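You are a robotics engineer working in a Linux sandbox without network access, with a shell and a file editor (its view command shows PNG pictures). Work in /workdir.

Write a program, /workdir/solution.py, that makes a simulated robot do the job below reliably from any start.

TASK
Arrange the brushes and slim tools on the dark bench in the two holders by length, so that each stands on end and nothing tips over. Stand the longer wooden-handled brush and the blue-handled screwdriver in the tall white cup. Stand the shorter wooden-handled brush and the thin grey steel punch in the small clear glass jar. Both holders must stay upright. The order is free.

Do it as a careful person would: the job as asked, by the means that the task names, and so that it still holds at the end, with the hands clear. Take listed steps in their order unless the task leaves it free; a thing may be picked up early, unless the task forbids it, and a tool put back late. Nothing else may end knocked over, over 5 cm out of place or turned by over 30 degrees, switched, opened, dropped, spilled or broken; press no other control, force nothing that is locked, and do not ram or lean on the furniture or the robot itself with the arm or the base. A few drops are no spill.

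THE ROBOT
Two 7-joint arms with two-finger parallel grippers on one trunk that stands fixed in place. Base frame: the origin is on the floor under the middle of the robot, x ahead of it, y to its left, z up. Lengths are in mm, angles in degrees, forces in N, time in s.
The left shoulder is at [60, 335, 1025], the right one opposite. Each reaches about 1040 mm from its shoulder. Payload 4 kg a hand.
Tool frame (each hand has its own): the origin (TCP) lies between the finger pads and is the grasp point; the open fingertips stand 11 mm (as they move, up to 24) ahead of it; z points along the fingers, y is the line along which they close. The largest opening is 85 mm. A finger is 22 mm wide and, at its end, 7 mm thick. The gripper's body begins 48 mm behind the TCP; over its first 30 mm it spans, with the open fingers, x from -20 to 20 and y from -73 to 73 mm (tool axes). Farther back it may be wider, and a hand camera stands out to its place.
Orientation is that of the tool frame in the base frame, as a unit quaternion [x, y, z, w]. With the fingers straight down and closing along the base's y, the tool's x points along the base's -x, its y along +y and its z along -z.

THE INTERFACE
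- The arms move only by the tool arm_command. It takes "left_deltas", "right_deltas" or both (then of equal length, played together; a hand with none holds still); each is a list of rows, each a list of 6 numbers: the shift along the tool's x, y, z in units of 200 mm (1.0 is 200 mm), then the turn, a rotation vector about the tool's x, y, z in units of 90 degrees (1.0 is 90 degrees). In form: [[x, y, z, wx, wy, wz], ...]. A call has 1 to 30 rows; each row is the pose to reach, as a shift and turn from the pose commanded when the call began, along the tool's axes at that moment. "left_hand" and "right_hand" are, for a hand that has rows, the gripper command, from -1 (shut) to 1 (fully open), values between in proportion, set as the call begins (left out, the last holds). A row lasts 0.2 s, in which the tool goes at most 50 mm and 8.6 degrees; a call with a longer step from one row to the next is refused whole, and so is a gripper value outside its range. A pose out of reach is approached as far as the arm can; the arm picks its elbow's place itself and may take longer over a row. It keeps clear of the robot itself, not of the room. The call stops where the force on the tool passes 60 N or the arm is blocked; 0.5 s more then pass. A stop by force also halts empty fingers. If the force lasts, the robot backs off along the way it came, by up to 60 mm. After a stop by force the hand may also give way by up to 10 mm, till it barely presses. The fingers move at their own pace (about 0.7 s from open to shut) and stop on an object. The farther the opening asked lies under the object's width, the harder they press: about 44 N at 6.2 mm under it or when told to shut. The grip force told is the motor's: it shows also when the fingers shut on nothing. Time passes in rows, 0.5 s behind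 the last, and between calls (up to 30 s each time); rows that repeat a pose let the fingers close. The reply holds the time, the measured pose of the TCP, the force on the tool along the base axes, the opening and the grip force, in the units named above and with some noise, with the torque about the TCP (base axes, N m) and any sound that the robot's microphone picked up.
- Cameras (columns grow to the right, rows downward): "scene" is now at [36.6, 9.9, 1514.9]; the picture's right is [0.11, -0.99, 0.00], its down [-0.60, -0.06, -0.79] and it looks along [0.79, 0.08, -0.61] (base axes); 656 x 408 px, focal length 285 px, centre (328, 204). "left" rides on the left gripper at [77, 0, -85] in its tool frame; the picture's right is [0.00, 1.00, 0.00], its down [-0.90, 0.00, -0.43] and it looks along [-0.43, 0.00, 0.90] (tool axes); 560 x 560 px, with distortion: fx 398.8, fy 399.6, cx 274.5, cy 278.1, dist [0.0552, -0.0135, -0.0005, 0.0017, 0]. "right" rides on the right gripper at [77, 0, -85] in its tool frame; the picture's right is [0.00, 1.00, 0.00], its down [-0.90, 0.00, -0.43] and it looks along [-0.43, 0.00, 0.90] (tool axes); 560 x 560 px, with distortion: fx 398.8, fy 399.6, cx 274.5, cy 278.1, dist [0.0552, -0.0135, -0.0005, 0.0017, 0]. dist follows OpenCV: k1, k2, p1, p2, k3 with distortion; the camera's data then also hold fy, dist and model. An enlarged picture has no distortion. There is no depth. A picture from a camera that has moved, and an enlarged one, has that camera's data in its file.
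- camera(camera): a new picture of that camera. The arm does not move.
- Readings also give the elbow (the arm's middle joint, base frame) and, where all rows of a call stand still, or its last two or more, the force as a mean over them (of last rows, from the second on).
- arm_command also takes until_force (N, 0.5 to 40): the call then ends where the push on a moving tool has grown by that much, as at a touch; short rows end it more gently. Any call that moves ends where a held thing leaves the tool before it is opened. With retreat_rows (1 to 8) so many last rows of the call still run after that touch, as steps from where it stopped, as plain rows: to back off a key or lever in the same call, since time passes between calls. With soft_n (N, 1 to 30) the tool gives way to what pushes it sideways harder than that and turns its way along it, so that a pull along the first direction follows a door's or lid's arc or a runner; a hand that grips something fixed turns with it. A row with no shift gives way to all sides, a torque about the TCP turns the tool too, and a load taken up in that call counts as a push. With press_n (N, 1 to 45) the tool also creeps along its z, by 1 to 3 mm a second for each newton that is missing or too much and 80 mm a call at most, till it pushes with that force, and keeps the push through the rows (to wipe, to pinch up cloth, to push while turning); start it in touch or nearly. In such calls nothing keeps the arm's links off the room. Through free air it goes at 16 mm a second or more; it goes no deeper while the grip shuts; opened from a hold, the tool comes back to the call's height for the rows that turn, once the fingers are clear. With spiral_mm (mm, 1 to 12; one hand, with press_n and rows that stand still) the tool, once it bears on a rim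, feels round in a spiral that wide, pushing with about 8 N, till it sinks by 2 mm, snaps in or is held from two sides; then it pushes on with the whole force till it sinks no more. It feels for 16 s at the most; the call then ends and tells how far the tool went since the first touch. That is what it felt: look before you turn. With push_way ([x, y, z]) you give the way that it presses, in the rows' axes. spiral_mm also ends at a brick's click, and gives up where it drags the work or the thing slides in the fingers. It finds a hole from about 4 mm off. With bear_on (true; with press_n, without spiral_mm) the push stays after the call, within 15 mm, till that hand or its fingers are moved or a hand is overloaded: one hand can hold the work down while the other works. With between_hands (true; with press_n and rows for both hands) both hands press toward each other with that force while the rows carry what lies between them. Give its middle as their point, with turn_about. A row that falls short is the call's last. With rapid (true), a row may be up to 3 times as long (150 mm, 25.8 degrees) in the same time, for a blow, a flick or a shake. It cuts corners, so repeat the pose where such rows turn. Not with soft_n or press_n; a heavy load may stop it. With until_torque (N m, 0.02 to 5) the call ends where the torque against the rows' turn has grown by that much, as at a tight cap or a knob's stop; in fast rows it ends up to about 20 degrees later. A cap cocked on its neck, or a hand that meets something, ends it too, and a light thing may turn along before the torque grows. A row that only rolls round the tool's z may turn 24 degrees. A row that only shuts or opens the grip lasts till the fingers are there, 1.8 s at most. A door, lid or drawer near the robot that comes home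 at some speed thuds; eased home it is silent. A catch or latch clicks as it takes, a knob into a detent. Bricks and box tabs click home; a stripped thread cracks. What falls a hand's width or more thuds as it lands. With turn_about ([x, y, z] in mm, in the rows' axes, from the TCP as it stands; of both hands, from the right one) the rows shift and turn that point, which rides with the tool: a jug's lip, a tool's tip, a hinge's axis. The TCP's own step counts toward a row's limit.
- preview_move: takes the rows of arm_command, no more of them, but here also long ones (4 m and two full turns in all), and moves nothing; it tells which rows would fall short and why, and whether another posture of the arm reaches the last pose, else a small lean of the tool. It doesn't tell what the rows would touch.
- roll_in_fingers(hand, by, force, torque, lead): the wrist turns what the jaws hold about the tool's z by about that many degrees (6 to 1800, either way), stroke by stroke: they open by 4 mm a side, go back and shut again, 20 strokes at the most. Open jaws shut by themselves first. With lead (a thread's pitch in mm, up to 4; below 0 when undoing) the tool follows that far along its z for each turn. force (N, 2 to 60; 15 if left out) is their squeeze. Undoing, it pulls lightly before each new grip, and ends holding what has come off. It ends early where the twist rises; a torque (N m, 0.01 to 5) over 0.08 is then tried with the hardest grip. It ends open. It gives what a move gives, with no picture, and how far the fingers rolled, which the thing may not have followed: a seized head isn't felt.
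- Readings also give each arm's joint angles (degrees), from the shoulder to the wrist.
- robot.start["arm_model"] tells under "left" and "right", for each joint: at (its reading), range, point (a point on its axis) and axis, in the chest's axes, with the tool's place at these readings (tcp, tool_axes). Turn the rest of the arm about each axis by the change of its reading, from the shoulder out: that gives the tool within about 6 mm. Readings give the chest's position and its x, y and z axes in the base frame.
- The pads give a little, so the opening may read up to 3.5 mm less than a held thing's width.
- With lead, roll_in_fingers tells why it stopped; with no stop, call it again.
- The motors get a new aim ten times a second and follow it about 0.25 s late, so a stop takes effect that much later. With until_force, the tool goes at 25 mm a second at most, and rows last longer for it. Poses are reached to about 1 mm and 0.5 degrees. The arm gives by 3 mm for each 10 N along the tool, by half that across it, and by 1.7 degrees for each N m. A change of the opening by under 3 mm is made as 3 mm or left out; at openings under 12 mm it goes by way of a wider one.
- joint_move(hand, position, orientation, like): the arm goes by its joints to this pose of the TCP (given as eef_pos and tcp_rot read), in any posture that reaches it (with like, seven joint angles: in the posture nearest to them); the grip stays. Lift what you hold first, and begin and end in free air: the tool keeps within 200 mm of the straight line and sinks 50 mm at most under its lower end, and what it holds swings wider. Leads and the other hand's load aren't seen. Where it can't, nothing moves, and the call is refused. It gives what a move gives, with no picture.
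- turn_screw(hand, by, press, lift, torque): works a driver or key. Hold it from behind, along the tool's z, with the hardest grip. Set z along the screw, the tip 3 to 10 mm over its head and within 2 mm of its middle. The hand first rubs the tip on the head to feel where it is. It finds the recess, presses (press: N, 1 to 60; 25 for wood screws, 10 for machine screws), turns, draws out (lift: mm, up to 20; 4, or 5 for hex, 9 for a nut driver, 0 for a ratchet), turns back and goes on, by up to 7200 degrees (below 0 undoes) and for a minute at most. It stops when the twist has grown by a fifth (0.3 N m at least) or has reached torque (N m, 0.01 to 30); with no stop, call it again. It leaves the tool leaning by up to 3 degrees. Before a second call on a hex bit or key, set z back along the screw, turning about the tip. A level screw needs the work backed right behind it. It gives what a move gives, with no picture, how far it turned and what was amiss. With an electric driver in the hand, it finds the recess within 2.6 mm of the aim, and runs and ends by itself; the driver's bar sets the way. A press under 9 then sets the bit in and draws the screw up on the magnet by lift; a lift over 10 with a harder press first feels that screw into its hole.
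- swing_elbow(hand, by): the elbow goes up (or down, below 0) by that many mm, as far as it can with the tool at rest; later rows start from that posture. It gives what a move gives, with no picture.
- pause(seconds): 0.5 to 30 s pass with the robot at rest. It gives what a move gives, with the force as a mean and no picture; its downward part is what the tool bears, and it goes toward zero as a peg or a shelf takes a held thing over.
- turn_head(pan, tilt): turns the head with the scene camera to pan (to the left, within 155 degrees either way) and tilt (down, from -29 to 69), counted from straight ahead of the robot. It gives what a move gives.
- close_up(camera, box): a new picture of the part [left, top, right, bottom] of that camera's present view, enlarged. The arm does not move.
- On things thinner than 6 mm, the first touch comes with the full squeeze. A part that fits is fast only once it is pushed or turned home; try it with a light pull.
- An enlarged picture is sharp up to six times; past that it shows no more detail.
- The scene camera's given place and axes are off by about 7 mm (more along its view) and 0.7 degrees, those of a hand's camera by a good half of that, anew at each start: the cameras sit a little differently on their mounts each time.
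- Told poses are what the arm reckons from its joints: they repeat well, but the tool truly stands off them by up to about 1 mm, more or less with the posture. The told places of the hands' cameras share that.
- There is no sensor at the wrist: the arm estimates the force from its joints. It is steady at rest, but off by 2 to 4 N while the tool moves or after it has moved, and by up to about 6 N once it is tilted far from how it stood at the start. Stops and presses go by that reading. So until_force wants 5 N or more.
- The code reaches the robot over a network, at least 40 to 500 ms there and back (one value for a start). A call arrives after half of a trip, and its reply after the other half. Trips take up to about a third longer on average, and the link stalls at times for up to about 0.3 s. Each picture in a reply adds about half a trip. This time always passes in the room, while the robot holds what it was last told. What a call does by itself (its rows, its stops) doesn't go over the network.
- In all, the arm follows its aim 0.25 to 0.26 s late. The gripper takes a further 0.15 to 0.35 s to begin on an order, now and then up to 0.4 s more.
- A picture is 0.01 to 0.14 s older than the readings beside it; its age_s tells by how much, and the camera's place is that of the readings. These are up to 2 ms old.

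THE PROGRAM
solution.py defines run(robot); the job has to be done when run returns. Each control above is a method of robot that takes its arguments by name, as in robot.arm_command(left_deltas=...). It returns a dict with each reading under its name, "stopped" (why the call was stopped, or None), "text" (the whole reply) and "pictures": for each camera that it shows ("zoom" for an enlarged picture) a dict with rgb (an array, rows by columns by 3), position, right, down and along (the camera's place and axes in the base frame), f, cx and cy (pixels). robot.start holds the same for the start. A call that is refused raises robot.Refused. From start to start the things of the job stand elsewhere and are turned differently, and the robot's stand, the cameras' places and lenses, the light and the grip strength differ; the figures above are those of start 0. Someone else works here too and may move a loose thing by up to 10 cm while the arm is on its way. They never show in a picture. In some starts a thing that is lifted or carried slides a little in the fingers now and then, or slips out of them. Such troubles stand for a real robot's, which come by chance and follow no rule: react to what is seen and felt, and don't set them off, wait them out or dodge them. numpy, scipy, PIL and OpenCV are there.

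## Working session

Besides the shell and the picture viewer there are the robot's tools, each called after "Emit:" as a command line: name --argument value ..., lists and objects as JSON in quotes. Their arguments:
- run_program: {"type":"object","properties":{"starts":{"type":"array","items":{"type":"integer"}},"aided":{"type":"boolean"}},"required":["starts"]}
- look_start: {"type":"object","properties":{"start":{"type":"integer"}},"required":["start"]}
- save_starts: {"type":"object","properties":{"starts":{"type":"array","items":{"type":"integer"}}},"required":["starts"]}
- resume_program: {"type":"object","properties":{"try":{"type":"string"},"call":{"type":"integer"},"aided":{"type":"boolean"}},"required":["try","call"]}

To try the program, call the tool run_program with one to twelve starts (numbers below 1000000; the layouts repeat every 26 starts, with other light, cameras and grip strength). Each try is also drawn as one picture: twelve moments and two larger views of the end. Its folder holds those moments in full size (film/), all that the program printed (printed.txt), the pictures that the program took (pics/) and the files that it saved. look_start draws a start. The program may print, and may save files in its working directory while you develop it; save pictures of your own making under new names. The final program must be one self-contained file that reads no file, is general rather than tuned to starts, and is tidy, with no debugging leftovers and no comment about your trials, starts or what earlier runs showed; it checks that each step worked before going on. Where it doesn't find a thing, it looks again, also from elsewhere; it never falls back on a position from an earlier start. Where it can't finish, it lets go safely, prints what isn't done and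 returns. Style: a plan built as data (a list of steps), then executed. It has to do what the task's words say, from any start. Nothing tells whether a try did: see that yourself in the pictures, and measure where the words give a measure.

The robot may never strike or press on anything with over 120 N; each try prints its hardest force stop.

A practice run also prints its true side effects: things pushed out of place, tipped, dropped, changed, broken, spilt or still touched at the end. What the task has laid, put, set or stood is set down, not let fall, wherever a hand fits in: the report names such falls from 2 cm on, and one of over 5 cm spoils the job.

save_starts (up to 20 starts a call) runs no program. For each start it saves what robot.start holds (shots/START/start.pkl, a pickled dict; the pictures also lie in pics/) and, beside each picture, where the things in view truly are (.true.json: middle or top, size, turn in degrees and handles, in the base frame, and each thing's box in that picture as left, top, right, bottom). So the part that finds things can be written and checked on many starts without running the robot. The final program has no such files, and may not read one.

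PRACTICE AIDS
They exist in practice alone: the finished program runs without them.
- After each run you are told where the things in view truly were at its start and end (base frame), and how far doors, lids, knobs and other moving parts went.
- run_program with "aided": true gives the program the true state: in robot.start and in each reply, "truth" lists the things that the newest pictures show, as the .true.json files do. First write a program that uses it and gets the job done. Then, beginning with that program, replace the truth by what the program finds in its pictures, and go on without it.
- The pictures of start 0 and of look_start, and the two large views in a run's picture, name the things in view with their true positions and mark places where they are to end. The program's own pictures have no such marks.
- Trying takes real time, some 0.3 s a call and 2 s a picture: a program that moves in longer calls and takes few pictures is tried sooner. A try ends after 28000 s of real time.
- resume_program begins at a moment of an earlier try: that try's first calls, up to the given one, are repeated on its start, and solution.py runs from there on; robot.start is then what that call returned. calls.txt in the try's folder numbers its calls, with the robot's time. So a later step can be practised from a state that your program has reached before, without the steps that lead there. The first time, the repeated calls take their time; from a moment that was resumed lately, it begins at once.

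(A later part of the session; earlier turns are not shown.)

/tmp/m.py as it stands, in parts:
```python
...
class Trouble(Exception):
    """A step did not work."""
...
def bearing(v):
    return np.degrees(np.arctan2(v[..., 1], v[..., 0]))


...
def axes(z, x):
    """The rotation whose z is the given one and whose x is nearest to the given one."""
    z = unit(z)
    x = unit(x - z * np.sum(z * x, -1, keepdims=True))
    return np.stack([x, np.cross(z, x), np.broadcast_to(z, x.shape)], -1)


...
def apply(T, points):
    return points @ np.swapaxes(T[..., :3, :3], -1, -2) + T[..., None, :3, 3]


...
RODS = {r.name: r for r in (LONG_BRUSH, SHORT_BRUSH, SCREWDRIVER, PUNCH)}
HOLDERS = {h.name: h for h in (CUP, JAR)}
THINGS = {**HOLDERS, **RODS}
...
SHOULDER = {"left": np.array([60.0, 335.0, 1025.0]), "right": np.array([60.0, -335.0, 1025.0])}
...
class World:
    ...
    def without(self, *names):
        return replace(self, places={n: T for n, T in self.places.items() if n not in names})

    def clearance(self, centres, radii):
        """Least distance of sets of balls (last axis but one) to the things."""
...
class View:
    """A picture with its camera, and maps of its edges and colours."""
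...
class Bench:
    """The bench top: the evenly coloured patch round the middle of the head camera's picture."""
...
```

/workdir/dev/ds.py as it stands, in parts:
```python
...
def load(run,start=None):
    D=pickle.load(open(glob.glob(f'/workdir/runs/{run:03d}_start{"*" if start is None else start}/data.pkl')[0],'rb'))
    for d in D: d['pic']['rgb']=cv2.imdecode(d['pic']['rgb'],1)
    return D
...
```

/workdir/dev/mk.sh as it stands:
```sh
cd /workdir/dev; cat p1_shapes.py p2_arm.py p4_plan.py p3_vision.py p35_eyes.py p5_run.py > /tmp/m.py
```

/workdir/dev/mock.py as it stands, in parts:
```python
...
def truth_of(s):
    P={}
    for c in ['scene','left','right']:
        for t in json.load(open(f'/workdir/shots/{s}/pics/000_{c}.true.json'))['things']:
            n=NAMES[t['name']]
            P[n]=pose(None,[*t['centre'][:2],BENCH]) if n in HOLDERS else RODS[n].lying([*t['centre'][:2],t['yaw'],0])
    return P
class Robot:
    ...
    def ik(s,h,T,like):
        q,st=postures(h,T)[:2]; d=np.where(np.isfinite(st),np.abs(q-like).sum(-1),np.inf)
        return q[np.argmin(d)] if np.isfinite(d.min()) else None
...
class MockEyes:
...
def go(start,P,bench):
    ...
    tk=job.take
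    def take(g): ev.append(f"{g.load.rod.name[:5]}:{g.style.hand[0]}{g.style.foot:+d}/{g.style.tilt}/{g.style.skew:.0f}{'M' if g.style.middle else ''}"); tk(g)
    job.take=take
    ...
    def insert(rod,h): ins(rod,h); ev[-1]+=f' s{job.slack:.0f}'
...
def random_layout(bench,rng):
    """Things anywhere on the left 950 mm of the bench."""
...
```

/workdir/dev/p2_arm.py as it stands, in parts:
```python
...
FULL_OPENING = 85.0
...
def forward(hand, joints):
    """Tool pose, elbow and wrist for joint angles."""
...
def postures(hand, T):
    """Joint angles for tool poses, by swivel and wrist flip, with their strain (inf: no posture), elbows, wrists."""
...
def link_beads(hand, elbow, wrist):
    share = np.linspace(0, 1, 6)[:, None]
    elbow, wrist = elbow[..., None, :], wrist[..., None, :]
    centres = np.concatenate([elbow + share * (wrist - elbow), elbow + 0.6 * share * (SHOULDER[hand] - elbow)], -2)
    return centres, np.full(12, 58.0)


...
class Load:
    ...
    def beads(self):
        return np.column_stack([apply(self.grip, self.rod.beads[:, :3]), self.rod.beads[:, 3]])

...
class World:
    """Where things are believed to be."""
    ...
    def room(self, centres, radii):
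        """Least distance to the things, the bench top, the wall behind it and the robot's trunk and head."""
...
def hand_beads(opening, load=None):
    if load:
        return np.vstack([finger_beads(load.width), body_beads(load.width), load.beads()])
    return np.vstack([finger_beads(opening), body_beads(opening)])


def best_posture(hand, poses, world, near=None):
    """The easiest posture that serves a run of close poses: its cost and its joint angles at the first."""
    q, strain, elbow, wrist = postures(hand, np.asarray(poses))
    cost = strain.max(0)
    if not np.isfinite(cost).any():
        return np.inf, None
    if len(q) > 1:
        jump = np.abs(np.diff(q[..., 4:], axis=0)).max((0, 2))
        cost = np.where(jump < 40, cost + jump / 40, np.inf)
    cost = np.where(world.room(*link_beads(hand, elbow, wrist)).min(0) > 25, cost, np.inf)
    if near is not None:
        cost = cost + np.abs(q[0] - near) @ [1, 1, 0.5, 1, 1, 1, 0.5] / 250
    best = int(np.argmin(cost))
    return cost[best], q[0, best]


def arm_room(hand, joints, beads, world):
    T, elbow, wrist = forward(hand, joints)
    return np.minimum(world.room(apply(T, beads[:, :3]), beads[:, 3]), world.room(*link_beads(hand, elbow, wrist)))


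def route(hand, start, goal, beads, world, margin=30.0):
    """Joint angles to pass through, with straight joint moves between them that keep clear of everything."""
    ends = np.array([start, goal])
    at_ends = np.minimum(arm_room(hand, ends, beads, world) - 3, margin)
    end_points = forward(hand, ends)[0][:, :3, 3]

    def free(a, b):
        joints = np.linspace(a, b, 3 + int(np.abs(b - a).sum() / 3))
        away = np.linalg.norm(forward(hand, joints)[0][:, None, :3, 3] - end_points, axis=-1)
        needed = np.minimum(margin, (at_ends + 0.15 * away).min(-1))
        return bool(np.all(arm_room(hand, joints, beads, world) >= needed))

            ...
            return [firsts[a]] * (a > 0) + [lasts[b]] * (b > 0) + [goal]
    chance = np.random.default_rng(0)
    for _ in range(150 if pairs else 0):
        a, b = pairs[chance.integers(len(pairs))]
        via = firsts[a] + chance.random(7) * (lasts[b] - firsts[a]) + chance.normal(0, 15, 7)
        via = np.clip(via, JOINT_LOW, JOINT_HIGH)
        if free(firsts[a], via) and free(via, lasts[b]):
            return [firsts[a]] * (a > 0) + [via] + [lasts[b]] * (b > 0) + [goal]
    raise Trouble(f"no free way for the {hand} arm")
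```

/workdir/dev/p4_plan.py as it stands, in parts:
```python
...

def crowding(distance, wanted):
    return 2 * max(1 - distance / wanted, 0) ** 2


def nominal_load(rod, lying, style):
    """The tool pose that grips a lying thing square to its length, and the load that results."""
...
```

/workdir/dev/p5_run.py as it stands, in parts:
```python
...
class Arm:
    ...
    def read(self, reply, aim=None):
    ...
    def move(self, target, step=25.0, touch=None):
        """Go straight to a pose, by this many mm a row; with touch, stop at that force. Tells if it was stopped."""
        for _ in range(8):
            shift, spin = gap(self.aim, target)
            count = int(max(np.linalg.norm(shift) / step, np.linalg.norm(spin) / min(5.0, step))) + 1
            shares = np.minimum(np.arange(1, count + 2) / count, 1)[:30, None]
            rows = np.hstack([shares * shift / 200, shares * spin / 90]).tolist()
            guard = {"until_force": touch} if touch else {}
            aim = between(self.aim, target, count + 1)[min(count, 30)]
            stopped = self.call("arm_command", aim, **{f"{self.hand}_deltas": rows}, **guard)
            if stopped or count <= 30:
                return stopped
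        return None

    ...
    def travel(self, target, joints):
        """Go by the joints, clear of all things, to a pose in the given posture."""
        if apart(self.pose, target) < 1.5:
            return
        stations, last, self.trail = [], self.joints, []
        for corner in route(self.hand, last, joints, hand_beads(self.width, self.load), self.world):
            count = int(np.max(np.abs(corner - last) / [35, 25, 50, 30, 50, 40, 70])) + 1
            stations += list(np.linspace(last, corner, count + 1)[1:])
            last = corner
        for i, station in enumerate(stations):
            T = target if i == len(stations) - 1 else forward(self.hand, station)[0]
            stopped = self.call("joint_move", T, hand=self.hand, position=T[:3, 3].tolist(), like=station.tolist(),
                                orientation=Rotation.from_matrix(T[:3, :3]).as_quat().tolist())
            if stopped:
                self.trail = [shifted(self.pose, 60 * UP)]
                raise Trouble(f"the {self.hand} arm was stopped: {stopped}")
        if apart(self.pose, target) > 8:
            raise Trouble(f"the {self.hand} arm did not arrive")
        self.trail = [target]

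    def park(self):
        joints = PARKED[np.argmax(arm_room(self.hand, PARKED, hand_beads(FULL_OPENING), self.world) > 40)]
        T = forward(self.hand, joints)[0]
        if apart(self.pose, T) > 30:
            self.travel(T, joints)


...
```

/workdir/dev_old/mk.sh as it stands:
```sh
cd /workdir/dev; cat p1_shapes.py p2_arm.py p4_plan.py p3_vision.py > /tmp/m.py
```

```bash
cd /workdir && python - <<'E'
def sub(path, old, new):
    s=open(path).read(); assert old in s, old[:50]; open(path,'w').write(s.replace(old,new))
p='dev/p2_arm.py'
sub(p,'''    cost = np.where(world.room(*link_beads(hand, elbow, wrist)).min(0) > 25, cost, np.inf)
''','''    room = world.room(*link_beads(hand, elbow, wrist)).min(0)
    cost = np.where(room > 25, cost + 2 * crowding(room, 110), np.inf)
''')
sub(p,'''def best_posture(''','''def crowding(distance, wanted):
    return 2 * np.maximum(1 - distance / wanted, 0) ** 2


def best_posture(''')
sub('dev/p4_plan.py','''def crowding(distance, wanted):
    return 2 * max(1 - distance / wanted, 0) ** 2


''','')
sub(p,'''    T, elbow, wrist = forward(hand, joints)
    return np.minimum(world.room(apply(T, beads[:, :3]), beads[:, 3]), world.room(*link_beads(hand, elbow, wrist)))


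def route(hand, start, goal, beads, world, margin=30.0):
    """Joint angles to pass through, with straight joint moves between them that keep clear of everything."""
    ends = np.array([start, goal])
    at_ends = np.minimum(arm_room(hand, ends, beads, world) - 3, margin)
''','''    """The room that the hand has, and that the links have."""
    T, elbow, wrist = forward(hand, joints)
    return np.stack([world.room(apply(T, beads[:, :3]), beads[:, 3]), world.room(*link_beads(hand, elbow, wrist))], -1)


def route(hand, start, goal, beads, world, margin, widening):
    """Joint angles to pass through, or None; away from its ends, the way has to widen to the margin."""
    ends = np.array([start, goal])
    at_ends = arm_room(hand, ends, beads, world) - 3
''')
sub(p,"needed = np.minimum(margin, (at_ends + 0.15 * away).min(-1))","needed = np.minimum(margin, (at_ends + widening * away[..., None]).min(1))")
sub(p,'''    raise Trouble(f"no free way for the {hand} arm")''','''    return None''')
p='dev/p5_run.py'
sub(p,'''        stations, last, self.trail = [], self.joints, []
        for corner in route(self.hand, last, joints, hand_beads(self.width, self.load), self.world):
''','''        problem = self.hand, self.joints, joints, hand_beads(self.width, self.load), self.world
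        corners = route(*problem, 30, 0.15) or route(*problem, 12, 0.02)
        if not corners:
            raise Trouble(f"there is no free way for the {self.hand} arm")
        stations, last, self.trail = [], self.joints, []
        for corner in corners:
''')
sub(p,"hand_beads(FULL_OPENING), self.world) > 40)]","hand_beads(FULL_OPENING), self.world).min(-1) > 40)]")
sub('dev/mock.py',"{'M' if g.style.middle else ''}\"","{'M' if g.style.middle else ''} c{g.cost:.1f}\"")
sub('dev/mock.py',"""        q,st=postures(h,T)[:2]; d=np.where(np.isfinite(st),np.abs(q-like).sum(-1),np.inf)""","""        q,st,e,w=postures(h,T); d=np.where(np.isfinite(st)&(World().room(*link_beads(h,e,w))>0),np.abs(q-like).sum(-1),np.inf)""")
E
sh dev/mk.sh; export OMP_NUM_THREADS=1 OPENBLAS_NUM_THREADS=1; (timeout 560 python dev/mock.py 2 $(seq 14 2 70) > /tmp/o0 2>&1 &  timeout 560 python dev/mock.py $(seq 13 2 71) > /tmp/o1 2>&1; wait); cat /tmp/o0 /tmp/o1 | grep -v "^Done" | uniq -c | cut -c4-220
```

```text
   1 --- 2
   1     short:l+1/35/0 c0.3 s12 | punch:l+1/35/0 c0.7 s6 | long :r+1/18/0 c1.2 s25 | screw:r+1/10/-12 c5.0 s8 sim 529s cpu 8s
   1 --- 14
   1     short:l-1/35/0 c0.6 s13 | punch:l+1/35/0 c0.7 s6 | long :r-1/35/0 c0.4 s25 | screw:l+1/35/0 c0.8 s9 sim 509s cpu 7s
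   1 --- 16
   1     short:l-1/18/0 c1.2 s13 | punch:l-1/43/15M c1.5 | punch:l+1/35/0 c0.4 s6 | long :r+1/35/0 c0.3 s25 | screw:r+1/27/0 c1.0 s10 sim 576s cpu 12s
   1 --- 18
   1     short:l+1/35/0 c0.4 s12 | punch:l+1/35/0 c0.8 s6 | long :r-1/35/0 c0.3 s25 | screw:r+1/35/0 c0.5 s9 sim 501s cpu 10s
   1 --- 20
   1     short:l+1/35/0 c0.7 s12 | punch:l+1/35/0 c1.4 s6 | long :l-1/35/0 c0.4 s25 | screw:l+1/35/0 c0.9 s9 sim 451s cpu 8s
   1 --- 22
   1    MOCK unreachable right [ 928. -162.  899.] None
   1 fetch 'long brush' 'cup': the right hand fell short of its aim
   1    MOCK unreachable right [ 928. -162.  899.] None
   1 fetch 'long brush' 'cup': the right hand fell short of its aim
   1    MOCK unreachable right [ 928. -162.  899.] None
   1 fetch 'long brush' 'cup': the right hand fell short of its aim
   1    MOCK unreachable right [ 928. -162.  899.] None
   1 fetch 'long brush' 'cup': the right hand fell short of its aim
   1    MOCK unreachable right [ 928. -162.  899.] None
   1 fetch 'long brush' 'cup': the right hand fell short of its aim
   1    MOCK unreachable right [ 928. -162.  899.] None
   1 fetch 'long brush' 'cup': the right hand fell short of its aim
   1    MOCK unreachable right [ 928. -162.  899.] None
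   1 fetch 'long brush' 'cup': the right hand fell short of its aim
   1    MOCK unreachable right [ 928. -162.  899.] None
   1 fetch 'long brush' 'cup': the right hand fell short of its aim
   1 Not done: the long brush was not seen to stand in the cup
   1     short:l-1/35/0 c0.3 s13 | punch:l+1/10/0 c4.3 s7 | long :r+1/43/30M c3.4 | long :r+1/43/30M c3.4 | long :r+1/43/30M c3.4 | long :r+1/43/30M c3.4 | long :r+1/43/30M c3.4 | long :r+1/43/30M c3.4 | long :r+1/43/
   1 --- 24
   1     short:l+1/35/0 c0.2 s12 | punch:l+1/35/0 c1.0 s6 | long :r-1/43/-30M c2.7 | long :r-1/35/0 c0.3 s25 | screw:r+1/43/45M c4.1 | screw:r+1/35/0 c0.4 s8 sim 592s cpu 12s
   1 --- 26
   1     short:l-1/35/0 c0.3 s13 | punch:l-1/43/30M c2.9 | punch:l+1/35/0 c0.7 s6 | long :r-1/35/0 c0.3 s25 | screw:l+1/10/0 c2.0 s8 sim 574s cpu 9s
   1 --- 28
   1     short:l-1/35/0 c1.9 s13 | punch:l+1/35/12 c2.1 s7 | long :r+1/27/0 c1.1 s25 | screw:l-1/30/0M c0.2 | screw:l+1/35/0 c1.2 s9 sim 563s cpu 11s
   1 --- 30
   8 fetch 'punch' 'jar': no grip on the punch serves to stand it in the jar
   1 Not done: the punch was not seen to stand in the jar
   1     short:l+1/35/0 c0.3 s12 | long :r-1/43/12 c2.4 s25 | screw:l+1/10/12 c3.9 s9 sim 408s cpu 13s
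   1 --- 32
   1     short:l+1/35/0 c0.3 s12 | punch:l-1/43/30M c2.4 | punch:l+1/35/0 c0.5 s6 | long :r-1/35/0 c0.8 s25 | screw:r+1/10/0 c3.6 s8 sim 604s cpu 11s
   1 --- 34
   1     short:l+1/35/0 c0.6 s12 | punch:l+1/35/0 c0.6 s6 | long :l+1/35/12 c2.4 s25 | screw:l+1/35/0 c1.9 s9 sim 491s cpu 6s
   1 --- 36
   1     short:l+1/18/0 c1.9 s12 | punch:r+1/35/-12 c2.6 s6 | long :r-1/35/0 c0.5 s25 | screw:r+1/35/0 c0.4 s9 sim 499s cpu 9s
   1 --- 38
   1     short:r-1/27/0 c1.3 s13 | punch:l+1/35/0 c0.6 s7 | long :l-1/35/0 c0.5 s25 | screw:l+1/35/0 c0.6 s8 sim 482s cpu 9s
   1 --- 40
   1     short:l-1/35/0 c0.4 s13 | punch:l+1/43/12 c2.2 s7 | long :r-1/35/0 c0.4 s25 | screw:l+1/27/0 c1.8 s8 sim 509s cpu 8s
   1 --- 42
   8 fetch 'long brush' 'cup': no grip on the long brush serves to stand it in the cup
   1 Not done: the long brush was not seen to stand in the cup
   1     short:l-1/35/0 c0.3 s13 | punch:l+1/35/0 c0.9 s6 | screw:l+1/35/0 c0.8 s22 sim 546s cpu 19s
   1 --- 44
   1     short:l+1/35/0 c0.5 s12 | punch:l+1/27/0 c1.5 s6 | long :r+1/35/0 c0.5 s25 | screw:l-1/43/0M c0.2 | screw:r+1/35/0 c0.6 s8 sim 564s cpu 10s
   1 --- 46
   1     short:l+1/10/0 c1.8 s12 | punch:l+1/35/0 c1.2 s6 | long :l+1/43/15M c1.9 | long :l+1/35/0 c0.3 s25 | screw:l+1/35/0 c0.3 s10 sim 525s cpu 10s
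   1 --- 48
   1     short:l+1/35/0 c0.3 s12 | punch:l+1/10/0 c3.5 s6 | long :r-1/35/0 c0.3 s25 | screw:r+1/35/0 c0.8 s9 sim 533s cpu 8s
   1 --- 50
   1     short:l+1/18/0 c1.5 s12 | punch:l+1/35/0 c1.2 s6 | long :r+1/27/-12 c3.0 s25 | screw:r+1/35/0 c0.4 s9 sim 474s cpu 5s
   1 --- 52
   1     short:l+1/35/0 c0.8 s12 | punch:l+1/35/0 c0.9 s6 | long :l+1/10/-12 c2.9 s25 | screw:r+1/35/0 c0.9 s9 sim 466s cpu 8s
   1 --- 54
   8 fetch 'punch' 'jar': no grip on the punch serves to stand it in the jar
   1 Not done: the punch was not seen to stand in the jar
   1     short:l-1/10/-12 c3.8 s13 | long :r+1/27/-12 c2.8 s25 | screw:l+1/35/0 c1.5 s9 sim 448s cpu 11s
   1 --- 56
   1     short:l-1/35/0 c0.3 s13 | punch:l+1/10/0 c4.0 s7 | long :r-1/35/0 c0.5 s25 | screw:l-1/43/0M c0.1 | screw:r+1/35/0 c0.3 s9 sim 592s cpu 11s
   1 --- 58
   1     short:l+1/35/0 c0.4 s12 | punch:l+1/27/0 c2.2 s6 | long :l-1/35/0 c0.4 s25 | screw:l+1/27/0 c1.6 s8 sim 464s cpu 7s
   1 --- 60
   1     short:l-1/18/0 c1.3 s13 | punch:l+1/10/0 c4.0 s7 | long :r+1/35/0 c0.6 s25 | screw:r-1/30/0M c0.2 | screw:l+1/35/0 c0.4 s9 sim 575s cpu 10s
   1 --- 62
   1     short:l-1/35/-12 c2.0 s13 | punch:l+1/35/0 c0.4 s7 | long :r-1/43/45M c3.7 | long :r-1/35/0 c0.4 s25 | screw:l+1/27/0 c1.0 s9 sim 570s cpu 10s
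   1 --- 64
   1     short:l-1/35/0 c0.3 s13 | punch:l+1/35/0 c1.5 s7 | long :r+1/10/0 c1.7 s25 | screw:l+1/35/0 c1.0 s9 sim 495s cpu 8s
   1 --- 66
   1     short:l-1/35/0 c0.4 s13 | punch:l+1/35/12 c1.4 s7 | long :r-1/35/0 c0.3 s25 | screw:l+1/10/0 c4.8 s7 sim 542s cpu 6s
   1 --- 68
   1     short:l+1/35/0 c0.3 s12 | punch:l+1/10/0 c3.2 s6 | long :r+1/35/0 c0.8 s25 | screw:l+1/18/0 c1.8 s9 sim 542s cpu 7s
   1 --- 70
   1     short:l+1/35/0 c0.4 s12 | punch:l+1/35/0 c1.5 s6 | long :r+1/35/0 c0.4 s25 | screw:r+1/35/-12 c2.3 s9 sim 533s cpu 7s
   1 --- 13
   1     short:l+1/35/0 c0.6 s12 | punch:l+1/35/0 c0.5 s6 | long :r+1/27/0 c1.4 s25 | screw:l-1/43/0M c0.2 | screw:r+1/27/0 c2.1 s8 sim 573s cpu 10s
   1 --- 15
   1    MOCK unreachable left [809. 334. 892.] None
   1 fetch 'punch' 'jar': the left hand fell short of its aim
   1    MOCK unreachable left [809. 334. 892.] None
   1 fetch 'punch' 'jar': the left hand fell short of its aim
   1    MOCK unreachable left [809. 334. 892.] None
   1 fetch 'punch' 'jar': the left hand fell short of its aim
   1     short:l+1/43/12 c2.3 s12 | punch:l+1/43/-15M c4.5 | punch:l+1/43/-15M c4.5 | punch:l+1/43/-15M c4.5 | long :r+1/35/0 c0.3 s25 | screw:l-1/43/0M c1.2 | screw:l+1/18/0 c1.3 s9 | punch:l-1/43/30M c2.4 | punch:r+
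   1 --- 17
   1     short:l+1/0/0M c1.9 | short:l+1/35/0 c0.3 s12 | punch:l+1/18/0 c3.3 s6 | long :r-1/35/0 c0.3 s25 | screw:r+1/35/0 c0.4 s9 sim 513s cpu 14s
   1 --- 19
   1     short:l-1/35/0 c0.8 s13 | punch:l-1/30/0M c0.2 | punch:l+1/35/0 c0.6 s7 | long :l+1/35/12 c2.4 s25 | screw:l+1/18/0 c1.5 s8 sim 585s cpu 12s
   1 --- 21
   1     short:l+1/35/0 c1.0 s12 | punch:l-1/43/0M c0.3 | punch:l+1/35/0 c1.6 s6 | long :r+1/35/0 c0.3 s25 | screw:l-1/43/-30M c2.4 | screw:r+1/35/0 c0.5 s9 sim 668s cpu 16s
   1 --- 23
   1     short:r+1/35/0 c0.4 s12 | punch:l+1/35/0 c0.7 s6 | long :r+1/43/-30M c2.7 | long :r+1/35/0 c0.5 s25 | screw:l-1/30/0M c0.2 | screw:r+1/35/0 c0.3 s9 sim 671s cpu 12s
   1 --- 25
   1     short:l-1/18/0 c1.7 s13 | punch:l-1/15/0M c0.2 | punch:l+1/35/0 c0.4 s7 | long :r+1/35/0 c0.5 s25 | screw:r+1/35/0 c0.5 s9 sim 572s cpu 12s
   1 --- 27
   1     short:l-1/35/0 c0.7 s13 | punch:l+1/35/0 c0.8 s7 | long :r+1/35/0 c0.3 s25 | screw:l+1/35/0 c1.1 s9 sim 523s cpu 9s
   1 --- 29
   8 fetch 'punch' 'jar': no grip on the punch serves to stand it in the jar
   1 Not done: the punch was not seen to stand in the jar
   1     short:r+1/35/0 c0.2 s12 | long :l-1/35/0 c0.3 s25 | screw:l+1/35/0 c0.5 s9 sim 545s cpu 19s
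   1 --- 31
   8 fetch 'long brush' 'cup': no grip on the long brush serves to stand it in the cup
   1 Not done: the long brush was not seen to stand in the cup
   1     short:r+1/35/0 c0.7 s12 | punch:l-1/30/0M c0.2 | punch:r+1/35/0 c0.5 s6 | screw:l+1/35/0 c0.3 s22 sim 654s cpu 23s
   1 --- 33
   1    MOCK unreachable left [208. 554. 884.] None
   1 fetch 'punch' 'jar': the left hand fell short of its aim
   1     short:l-1/27/0 c1.7 s13 | punch:l+1/10/0 c3.9 | punch:l+1/35/0 c0.5 s7 | long :l+1/35/0 c0.6 s25 | screw:l+1/35/0 c0.4 s9 sim 505s cpu 9s
   1 --- 35
   1     short:l-1/27/0 c1.2 s13 | punch:l+1/35/0 c1.5 s6 | long :r+1/35/0 c0.3 s25 | screw:l+1/35/0 c0.6 s9 sim 491s cpu 7s
   1 --- 37
   1     short:l-1/35/0 c0.3 s13 | punch:l+1/35/0 c1.0 s6 | long :l+1/27/0 c0.9 s25 | screw:r+1/35/0 c0.7 s9 sim 499s cpu 6s
   1 --- 39
   1     short:l-1/43/30M c2.5 | short:l-1/35/0 c0.2 s13 | punch:l-1/30/0M c0.2 | punch:l+1/35/0 c0.4 s7 | long :r+1/35/0 c1.1 s25 | screw:l-1/43/-45M c3.2 | screw:r+1/35/0 c0.3 s9 sim 710s cpu 15s
   1 --- 41
   1     short:l-1/35/12 c1.9 s13 | punch:l+1/35/0 c1.1 s6 | long :r-1/27/0 c0.9 s25 | screw:r-1/30/0M c0.2 | screw:r+1/27/0 c1.0 s8 sim 565s cpu 7s
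   1 --- 43
   1     short:l-1/35/0 c0.6 s13 | punch:l+1/35/0 c0.6 s6 | long :l-1/35/-12 c1.8 s25 | screw:l+1/35/0 c1.7 s8 sim 483s cpu 7s
   1 --- 45
   1     short:l+1/35/0 c0.3 s12 | punch:l+1/35/0 c1.4 s6 | long :r-1/43/-45M c3.2 | long :r-1/35/0 c0.3 s25 | screw:l+1/35/0 c0.3 s8 sim 586s cpu 10s
   1 --- 47
   1     short:l-1/35/0 c0.3 s13 | punch:l-1/30/0M c0.2 | punch:r+1/35/0 c0.6 s7 | long :r+1/35/0 c0.5 s25 | screw:r+1/35/0 c1.3 s9 sim 598s cpu 12s
   1 --- 49
   1     short:l+1/35/0 c0.3 s12 | punch:l-1/43/0M c0.1 | punch:l+1/35/0 c0.9 s6 | long :l+1/35/0 c0.3 s25 | screw:r+1/35/0 c1.0 s8 sim 544s cpu 11s
   1 --- 51
   1     short:l-1/35/0 c0.2 s13 | punch:l+1/35/0 c0.5 s7 | long :r+1/35/0 c0.8 s25 | screw:l+1/35/0 c0.5 s10 sim 512s cpu 9s
   1 --- 53
   8 fetch 'short brush' 'jar': no grip on the short brush serves to stand it in the jar
   8 fetch 'punch' 'jar': no grip on the punch serves to stand it in the jar
   1 Not done: the short brush was not seen to stand in the jar; the punch was not seen to stand in the jar
   1     long :l+1/35/0 c0.5 s25 | screw:l+1/10/0 c2.3 s9 sim 588s cpu 65s
   1 --- 55
   1     short:l-1/35/0 c0.3 s13 | punch:l+1/35/0 c0.4 s6 | long :r+1/35/0 c1.1 s25 | screw:r+1/35/0 c0.4 s9 sim 509s cpu 7s
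   1 --- 57
   1     short:r-1/35/0 c1.1 s13 | punch:l-1/30/0M c0.2 | punch:l+1/35/0 c0.7 s7 | long :l-1/35/0 c0.6 s25 | screw:r+1/35/0 c0.6 s9 sim 620s cpu 12s
   1 --- 59
   1     short:l+1/18/0 c1.7 s12 | punch:l+1/10/0 c3.9 s6 | long :l+1/10/0 c2.0 s25 | screw:l+1/35/0 c1.0 s9 sim 464s cpu 7s
   1 --- 61
   1     short:l-1/35/12 c1.2 s13 | punch:l+1/35/0 c0.6 s6 | long :r+1/43/-45M c4.1 | long :l+1/35/0 c0.5 s25 | screw:r-1/30/0M c0.2 | screw:l+1/35/0 c0.3 s9 sim 626s cpu 12s
   1 --- 63
   1     short:l+1/35/12 c2.4 s12 | punch:l+1/18/0 c4.3 s6 | long :r-1/35/0 c0.4 s25 | screw:r-1/15/0M c0.2 | screw:l+1/35/0 c0.3 s9 sim 573s cpu 11s
   1 --- 65
   1     short:l-1/35/0 c0.4 s13 | punch:l-1/43/0M c0.5 | punch:l+1/35/0 c0.5 s7 | long :r-1/27/12 c3.5 s25 | screw:l+1/35/0 c0.4 s8 sim 546s cpu 10s
   1 --- 67
   1     short:l-1/35/12 c1.7 s13 | punch:l-1/43/30M c2.3 | punch:l+1/35/0 c0.6 s7 | long :l-1/35/0 c1.5 s25 | screw:r-1/43/-45M c3.6 | screw:r+1/35/0 c0.5 s9 sim 634s cpu 15s
   1 --- 69
   8 fetch 'short brush' 'jar': no grip on the short brush serves to stand it in the jar
   1 Not done: the short brush was not seen to stand in the jar
   1     long :r-1/35/0 c0.3 s25 | screw:l-1/43/0M c0.1 | screw:r+1/35/0 c0.3 s9 | punch:l-1/15/0M c0.2 | punch:l+1/27/0 c2.3 s19 sim 664s cpu 47s
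   1 --- 71
   1     short:l-1/35/12 c1.4 s13 | punch:l+1/35/0 c0.5 s6 | long :l-1/35/0 c0.3 s25 | screw:r+1/35/-12 c1.7 s9 sim 495s cpu 8s
```

```bash
cd /workdir
cat > /tmp/d2.py <<'E'
import sys; sys.path.insert(0,'/workdir/dev')
from mock import *
np.set_printoptions(suppress=True,precision=0,linewidth=200)
def desc(P,b):
    return ' '.join(f"{n[:5]}({T[0,3]:.0f},{T[1,3]:.0f}"+(f",{bearing(T[:3,0]):.0f}" if n in RODS else '')+f" d{min(np.linalg.norm(T[:2,3]-s[:2]) for s in SHOULDER.values()):.0f})" for n in THINGS for T in [P[n]])
for a in list(range(13))+[22,30,42,54,29,31,53,69,15]:
    s=a%13; start=pickle.load(open(f'/workdir/shots/{s}/start.pkl','rb')); b=Bench(View(start['pictures']['scene']))
    P=truth_of(s) if a<13 else random_layout(b,np.random.default_rng(a))
    gap_=min(World(P).without(n).clearance(apply(P[n],THINGS[n].corners if n in HOLDERS else RODS[n].skin),0) for n in THINGS)
    print(a,desc(P,b),'gap %.0f'%gap_, 'front %.0f'%(b.middle@b.axes[0]-b.half[0]))
E
python /tmp/d2.py
```

```text
0 cup(780,150 d743) jar(962,172 d917) long (697,-305,-129 d638) short(651,88,-61 d641) screw(552,65,-70 d561) punch(569,246,-142 d517) gap 46 front 472
1 cup(840,-198 d792) jar(768,-40 d767) long (535,-380,72 d477) short(506,182,52 d472) screw(548,-231,0 d499) punch(784,448,21 d733) gap 38 front 448
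2 cup(562,-71 d567) jar(895,270 d838) long (745,-203,-14 d698) short(604,350,-81 d544) screw(648,71,94 d645) punch(738,479,-8 d693) gap 51 front 524
3 cup(885,-138 d848) jar(681,372 d622) long (673,-178,13 d633) short(605,371,73 d546) screw(637,241,-23 d585) punch(479,384,151 d422) gap 26 front 424
4 cup(767,194 d721) jar(585,195 d543) long (673,-114,108 d652) short(521,305,33 d462) screw(552,20,3 d584) punch(808,379,-99 d749) gap 37 front 472
5 cup(695,-9 d714) jar(503,183 d468) long (680,-354,-83 d620) short(477,87,-1 d485) screw(449,-186,108 d417) punch(506,346,-32 d446) gap 63 front 412
6 cup(962,-292 d903) jar(836,-143 d799) long (747,-442,112 d695) short(585,106,-147 d573) screw(497,-167,67 d468) punch(514,282,-64 d457) gap 110 front 408
7 cup(618,599 d617) jar(306,590 d354) long (704,435,-91 d652) short(376,391,49 d321) screw(510,513,-26 d484) punch(342,891,12 d623) gap 57 front 424
8 cup(625,-54 d631) jar(754,-92 d735) long (867,-414,-145 d811) short(677,112,-130 d656) screw(634,-296,27 d575) punch(765,224,-107 d714) gap 22 front 448
9 cup(934,-162 d891) jar(828,81 d809) long (700,-378,65 d641) short(652,11,-136 d675) screw(505,-224,-87 d459) punch(518,105,101 d513) gap 90 front 408
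10 cup(864,-129 d830) jar(969,139 d930) long (559,-262,29 d504) short(493,243,76 d443) screw(678,77,-114 d670) punch(592,384,135 d534) gap 103 front 460
11 cup(806,-190 d760) jar(809,115 d781) long (635,-436,-155 d584) short(540,120,16 d526) screw(656,-92,-86 d644) punch(806,404,-102 d749) gap 96 front 446
12 cup(577,-25 d603) jar(811,22 d814) long (614,-213,105 d567) short(513,179,104 d479) screw(461,-171,-98 d433) punch(625,212,166 d578) gap 45 front 392
22 cup(562,85 d561) jar(780,408 d723) long (940,-167,-53 d896) short(661,411,-120 d605) screw(614,-233,67 d563) punch(681,259,-147 d625) gap 71 front 408
30 cup(716,108 d694) jar(794,358 d735) long (926,-392,118 d868) short(755,293,-35 d696) screw(662,202,-147 d616) punch(877,393,156 d819) gap 31 front 472
42 cup(681,-180 d640) jar(805,-48 d798) long (938,-6,-86 d938) short(758,156,128 d721) screw(494,-57,-62 d516) punch(647,375,16 d589) gap 98 front 424
54 cup(836,169 d793) jar(870,418 d814) long (921,-171,52 d876) short(633,425,32 d580) screw(598,260,104 d543) punch(965,327,81 d905) gap 37 front 524
29 cup(713,218 d663) jar(597,136 d573) long (481,-163,86 d455) short(710,69,67 d702) screw(705,-197,-6 d659) punch(829,178,116 d784) gap 42 front 424
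31 cup(482,-289 d424) jar(679,13 d698) long (921,-93,109 d894) short(569,248,7 d516) screw(614,110,37 d598) punch(794,166,-174 d753) gap 37 front 412
53 cup(851,248 d796) jar(954,245 d898) long (826,-4,-65 d834) short(768,396,-40 d710) screw(621,109,-144 d604) punch(697,225,-40 d647) gap 31 front 448
69 cup(763,-81 d747) jar(863,-59 d849) long (902,-224,-164 d849) short(838,179,-170 d794) screw(689,92,103 d674) punch(719,284,173 d661) gap 31 front 472
15 cup(607,107 d592) jar(750,75 d738) long (841,-373,-21 d782) short(875,73,-78 d856) screw(928,309,140 d868) punch(815,378,89 d756) gap 36 front 524
```

```bash
cd /workdir; ls -la . dev; cat dev/mk.sh dev/build.sh
```

```text
.:
total 84
drwxr-xr-x  9 agent agent  4096 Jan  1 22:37 .
drwxr-xr-x 22 root  root   4096 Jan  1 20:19 ..
drwxr-xr-x  2 agent agent  4096 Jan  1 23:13 dev
drwxr-xr-x  2 agent agent  4096 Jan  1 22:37 dev_old
drwxr-xr-x  2 agent agent  4096 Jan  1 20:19 pics
drwxr-xr-x 16 agent agent  4096 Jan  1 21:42 runs
drwxr-xr-x 15 agent agent  4096 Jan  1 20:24 shots
-rw-r--r--  1 agent agent 44404 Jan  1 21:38 solution.py
drwxr-xr-x  3 agent agent  4096 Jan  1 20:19 start0
drwxr-xr-x  2 agent agent  4096 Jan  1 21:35 v

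dev:
total 144
drwxr-xr-x 2 agent agent  4096 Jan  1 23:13 .
drwxr-xr-x 9 agent agent  4096 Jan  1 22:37 ..
-rw-r--r-- 1 agent agent  4910 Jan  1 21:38 aided_eyes.py
-rw-r--r-- 1 agent agent  2027 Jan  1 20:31 base.py
-rw-r--r-- 1 agent agent   120 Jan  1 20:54 build.sh
-rw-r--r-- 1 agent agent   630 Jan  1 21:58 ds.py
-rw-r--r-- 1 agent agent   102 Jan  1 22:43 mk.sh
-rw-r--r-- 1 agent agent  6288 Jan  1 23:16 mock.py
-rw-r--r-- 1 agent agent  8644 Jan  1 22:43 p1_shapes.py
-rw-r--r-- 1 agent agent 12350 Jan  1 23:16 p2_arm.py
-rw-r--r-- 1 agent agent  8607 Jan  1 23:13 p35_eyes.py
-rw-r--r-- 1 agent agent 16983 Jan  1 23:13 p3_vision.py
-rw-r--r-- 1 agent agent 12525 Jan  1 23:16 p4_plan.py
-rw-r--r-- 1 agent agent 17788 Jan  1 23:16 p5_run.py
-rw-r--r-- 1 agent agent  2203 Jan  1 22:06 t_plan.py
-rw-r--r-- 1 agent agent  1084 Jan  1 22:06 tv.py
cd /workdir/dev; cat p1_shapes.py p2_arm.py p4_plan.py p3_vision.py p35_eyes.py p5_run.py > /tmp/m.py
cd /workdir/dev
case $1 in
aided) cat p1_shapes.py p2_arm.py p4_plan.py aided_eyes.py p5_run.py > ../solution.py;;
esac
```

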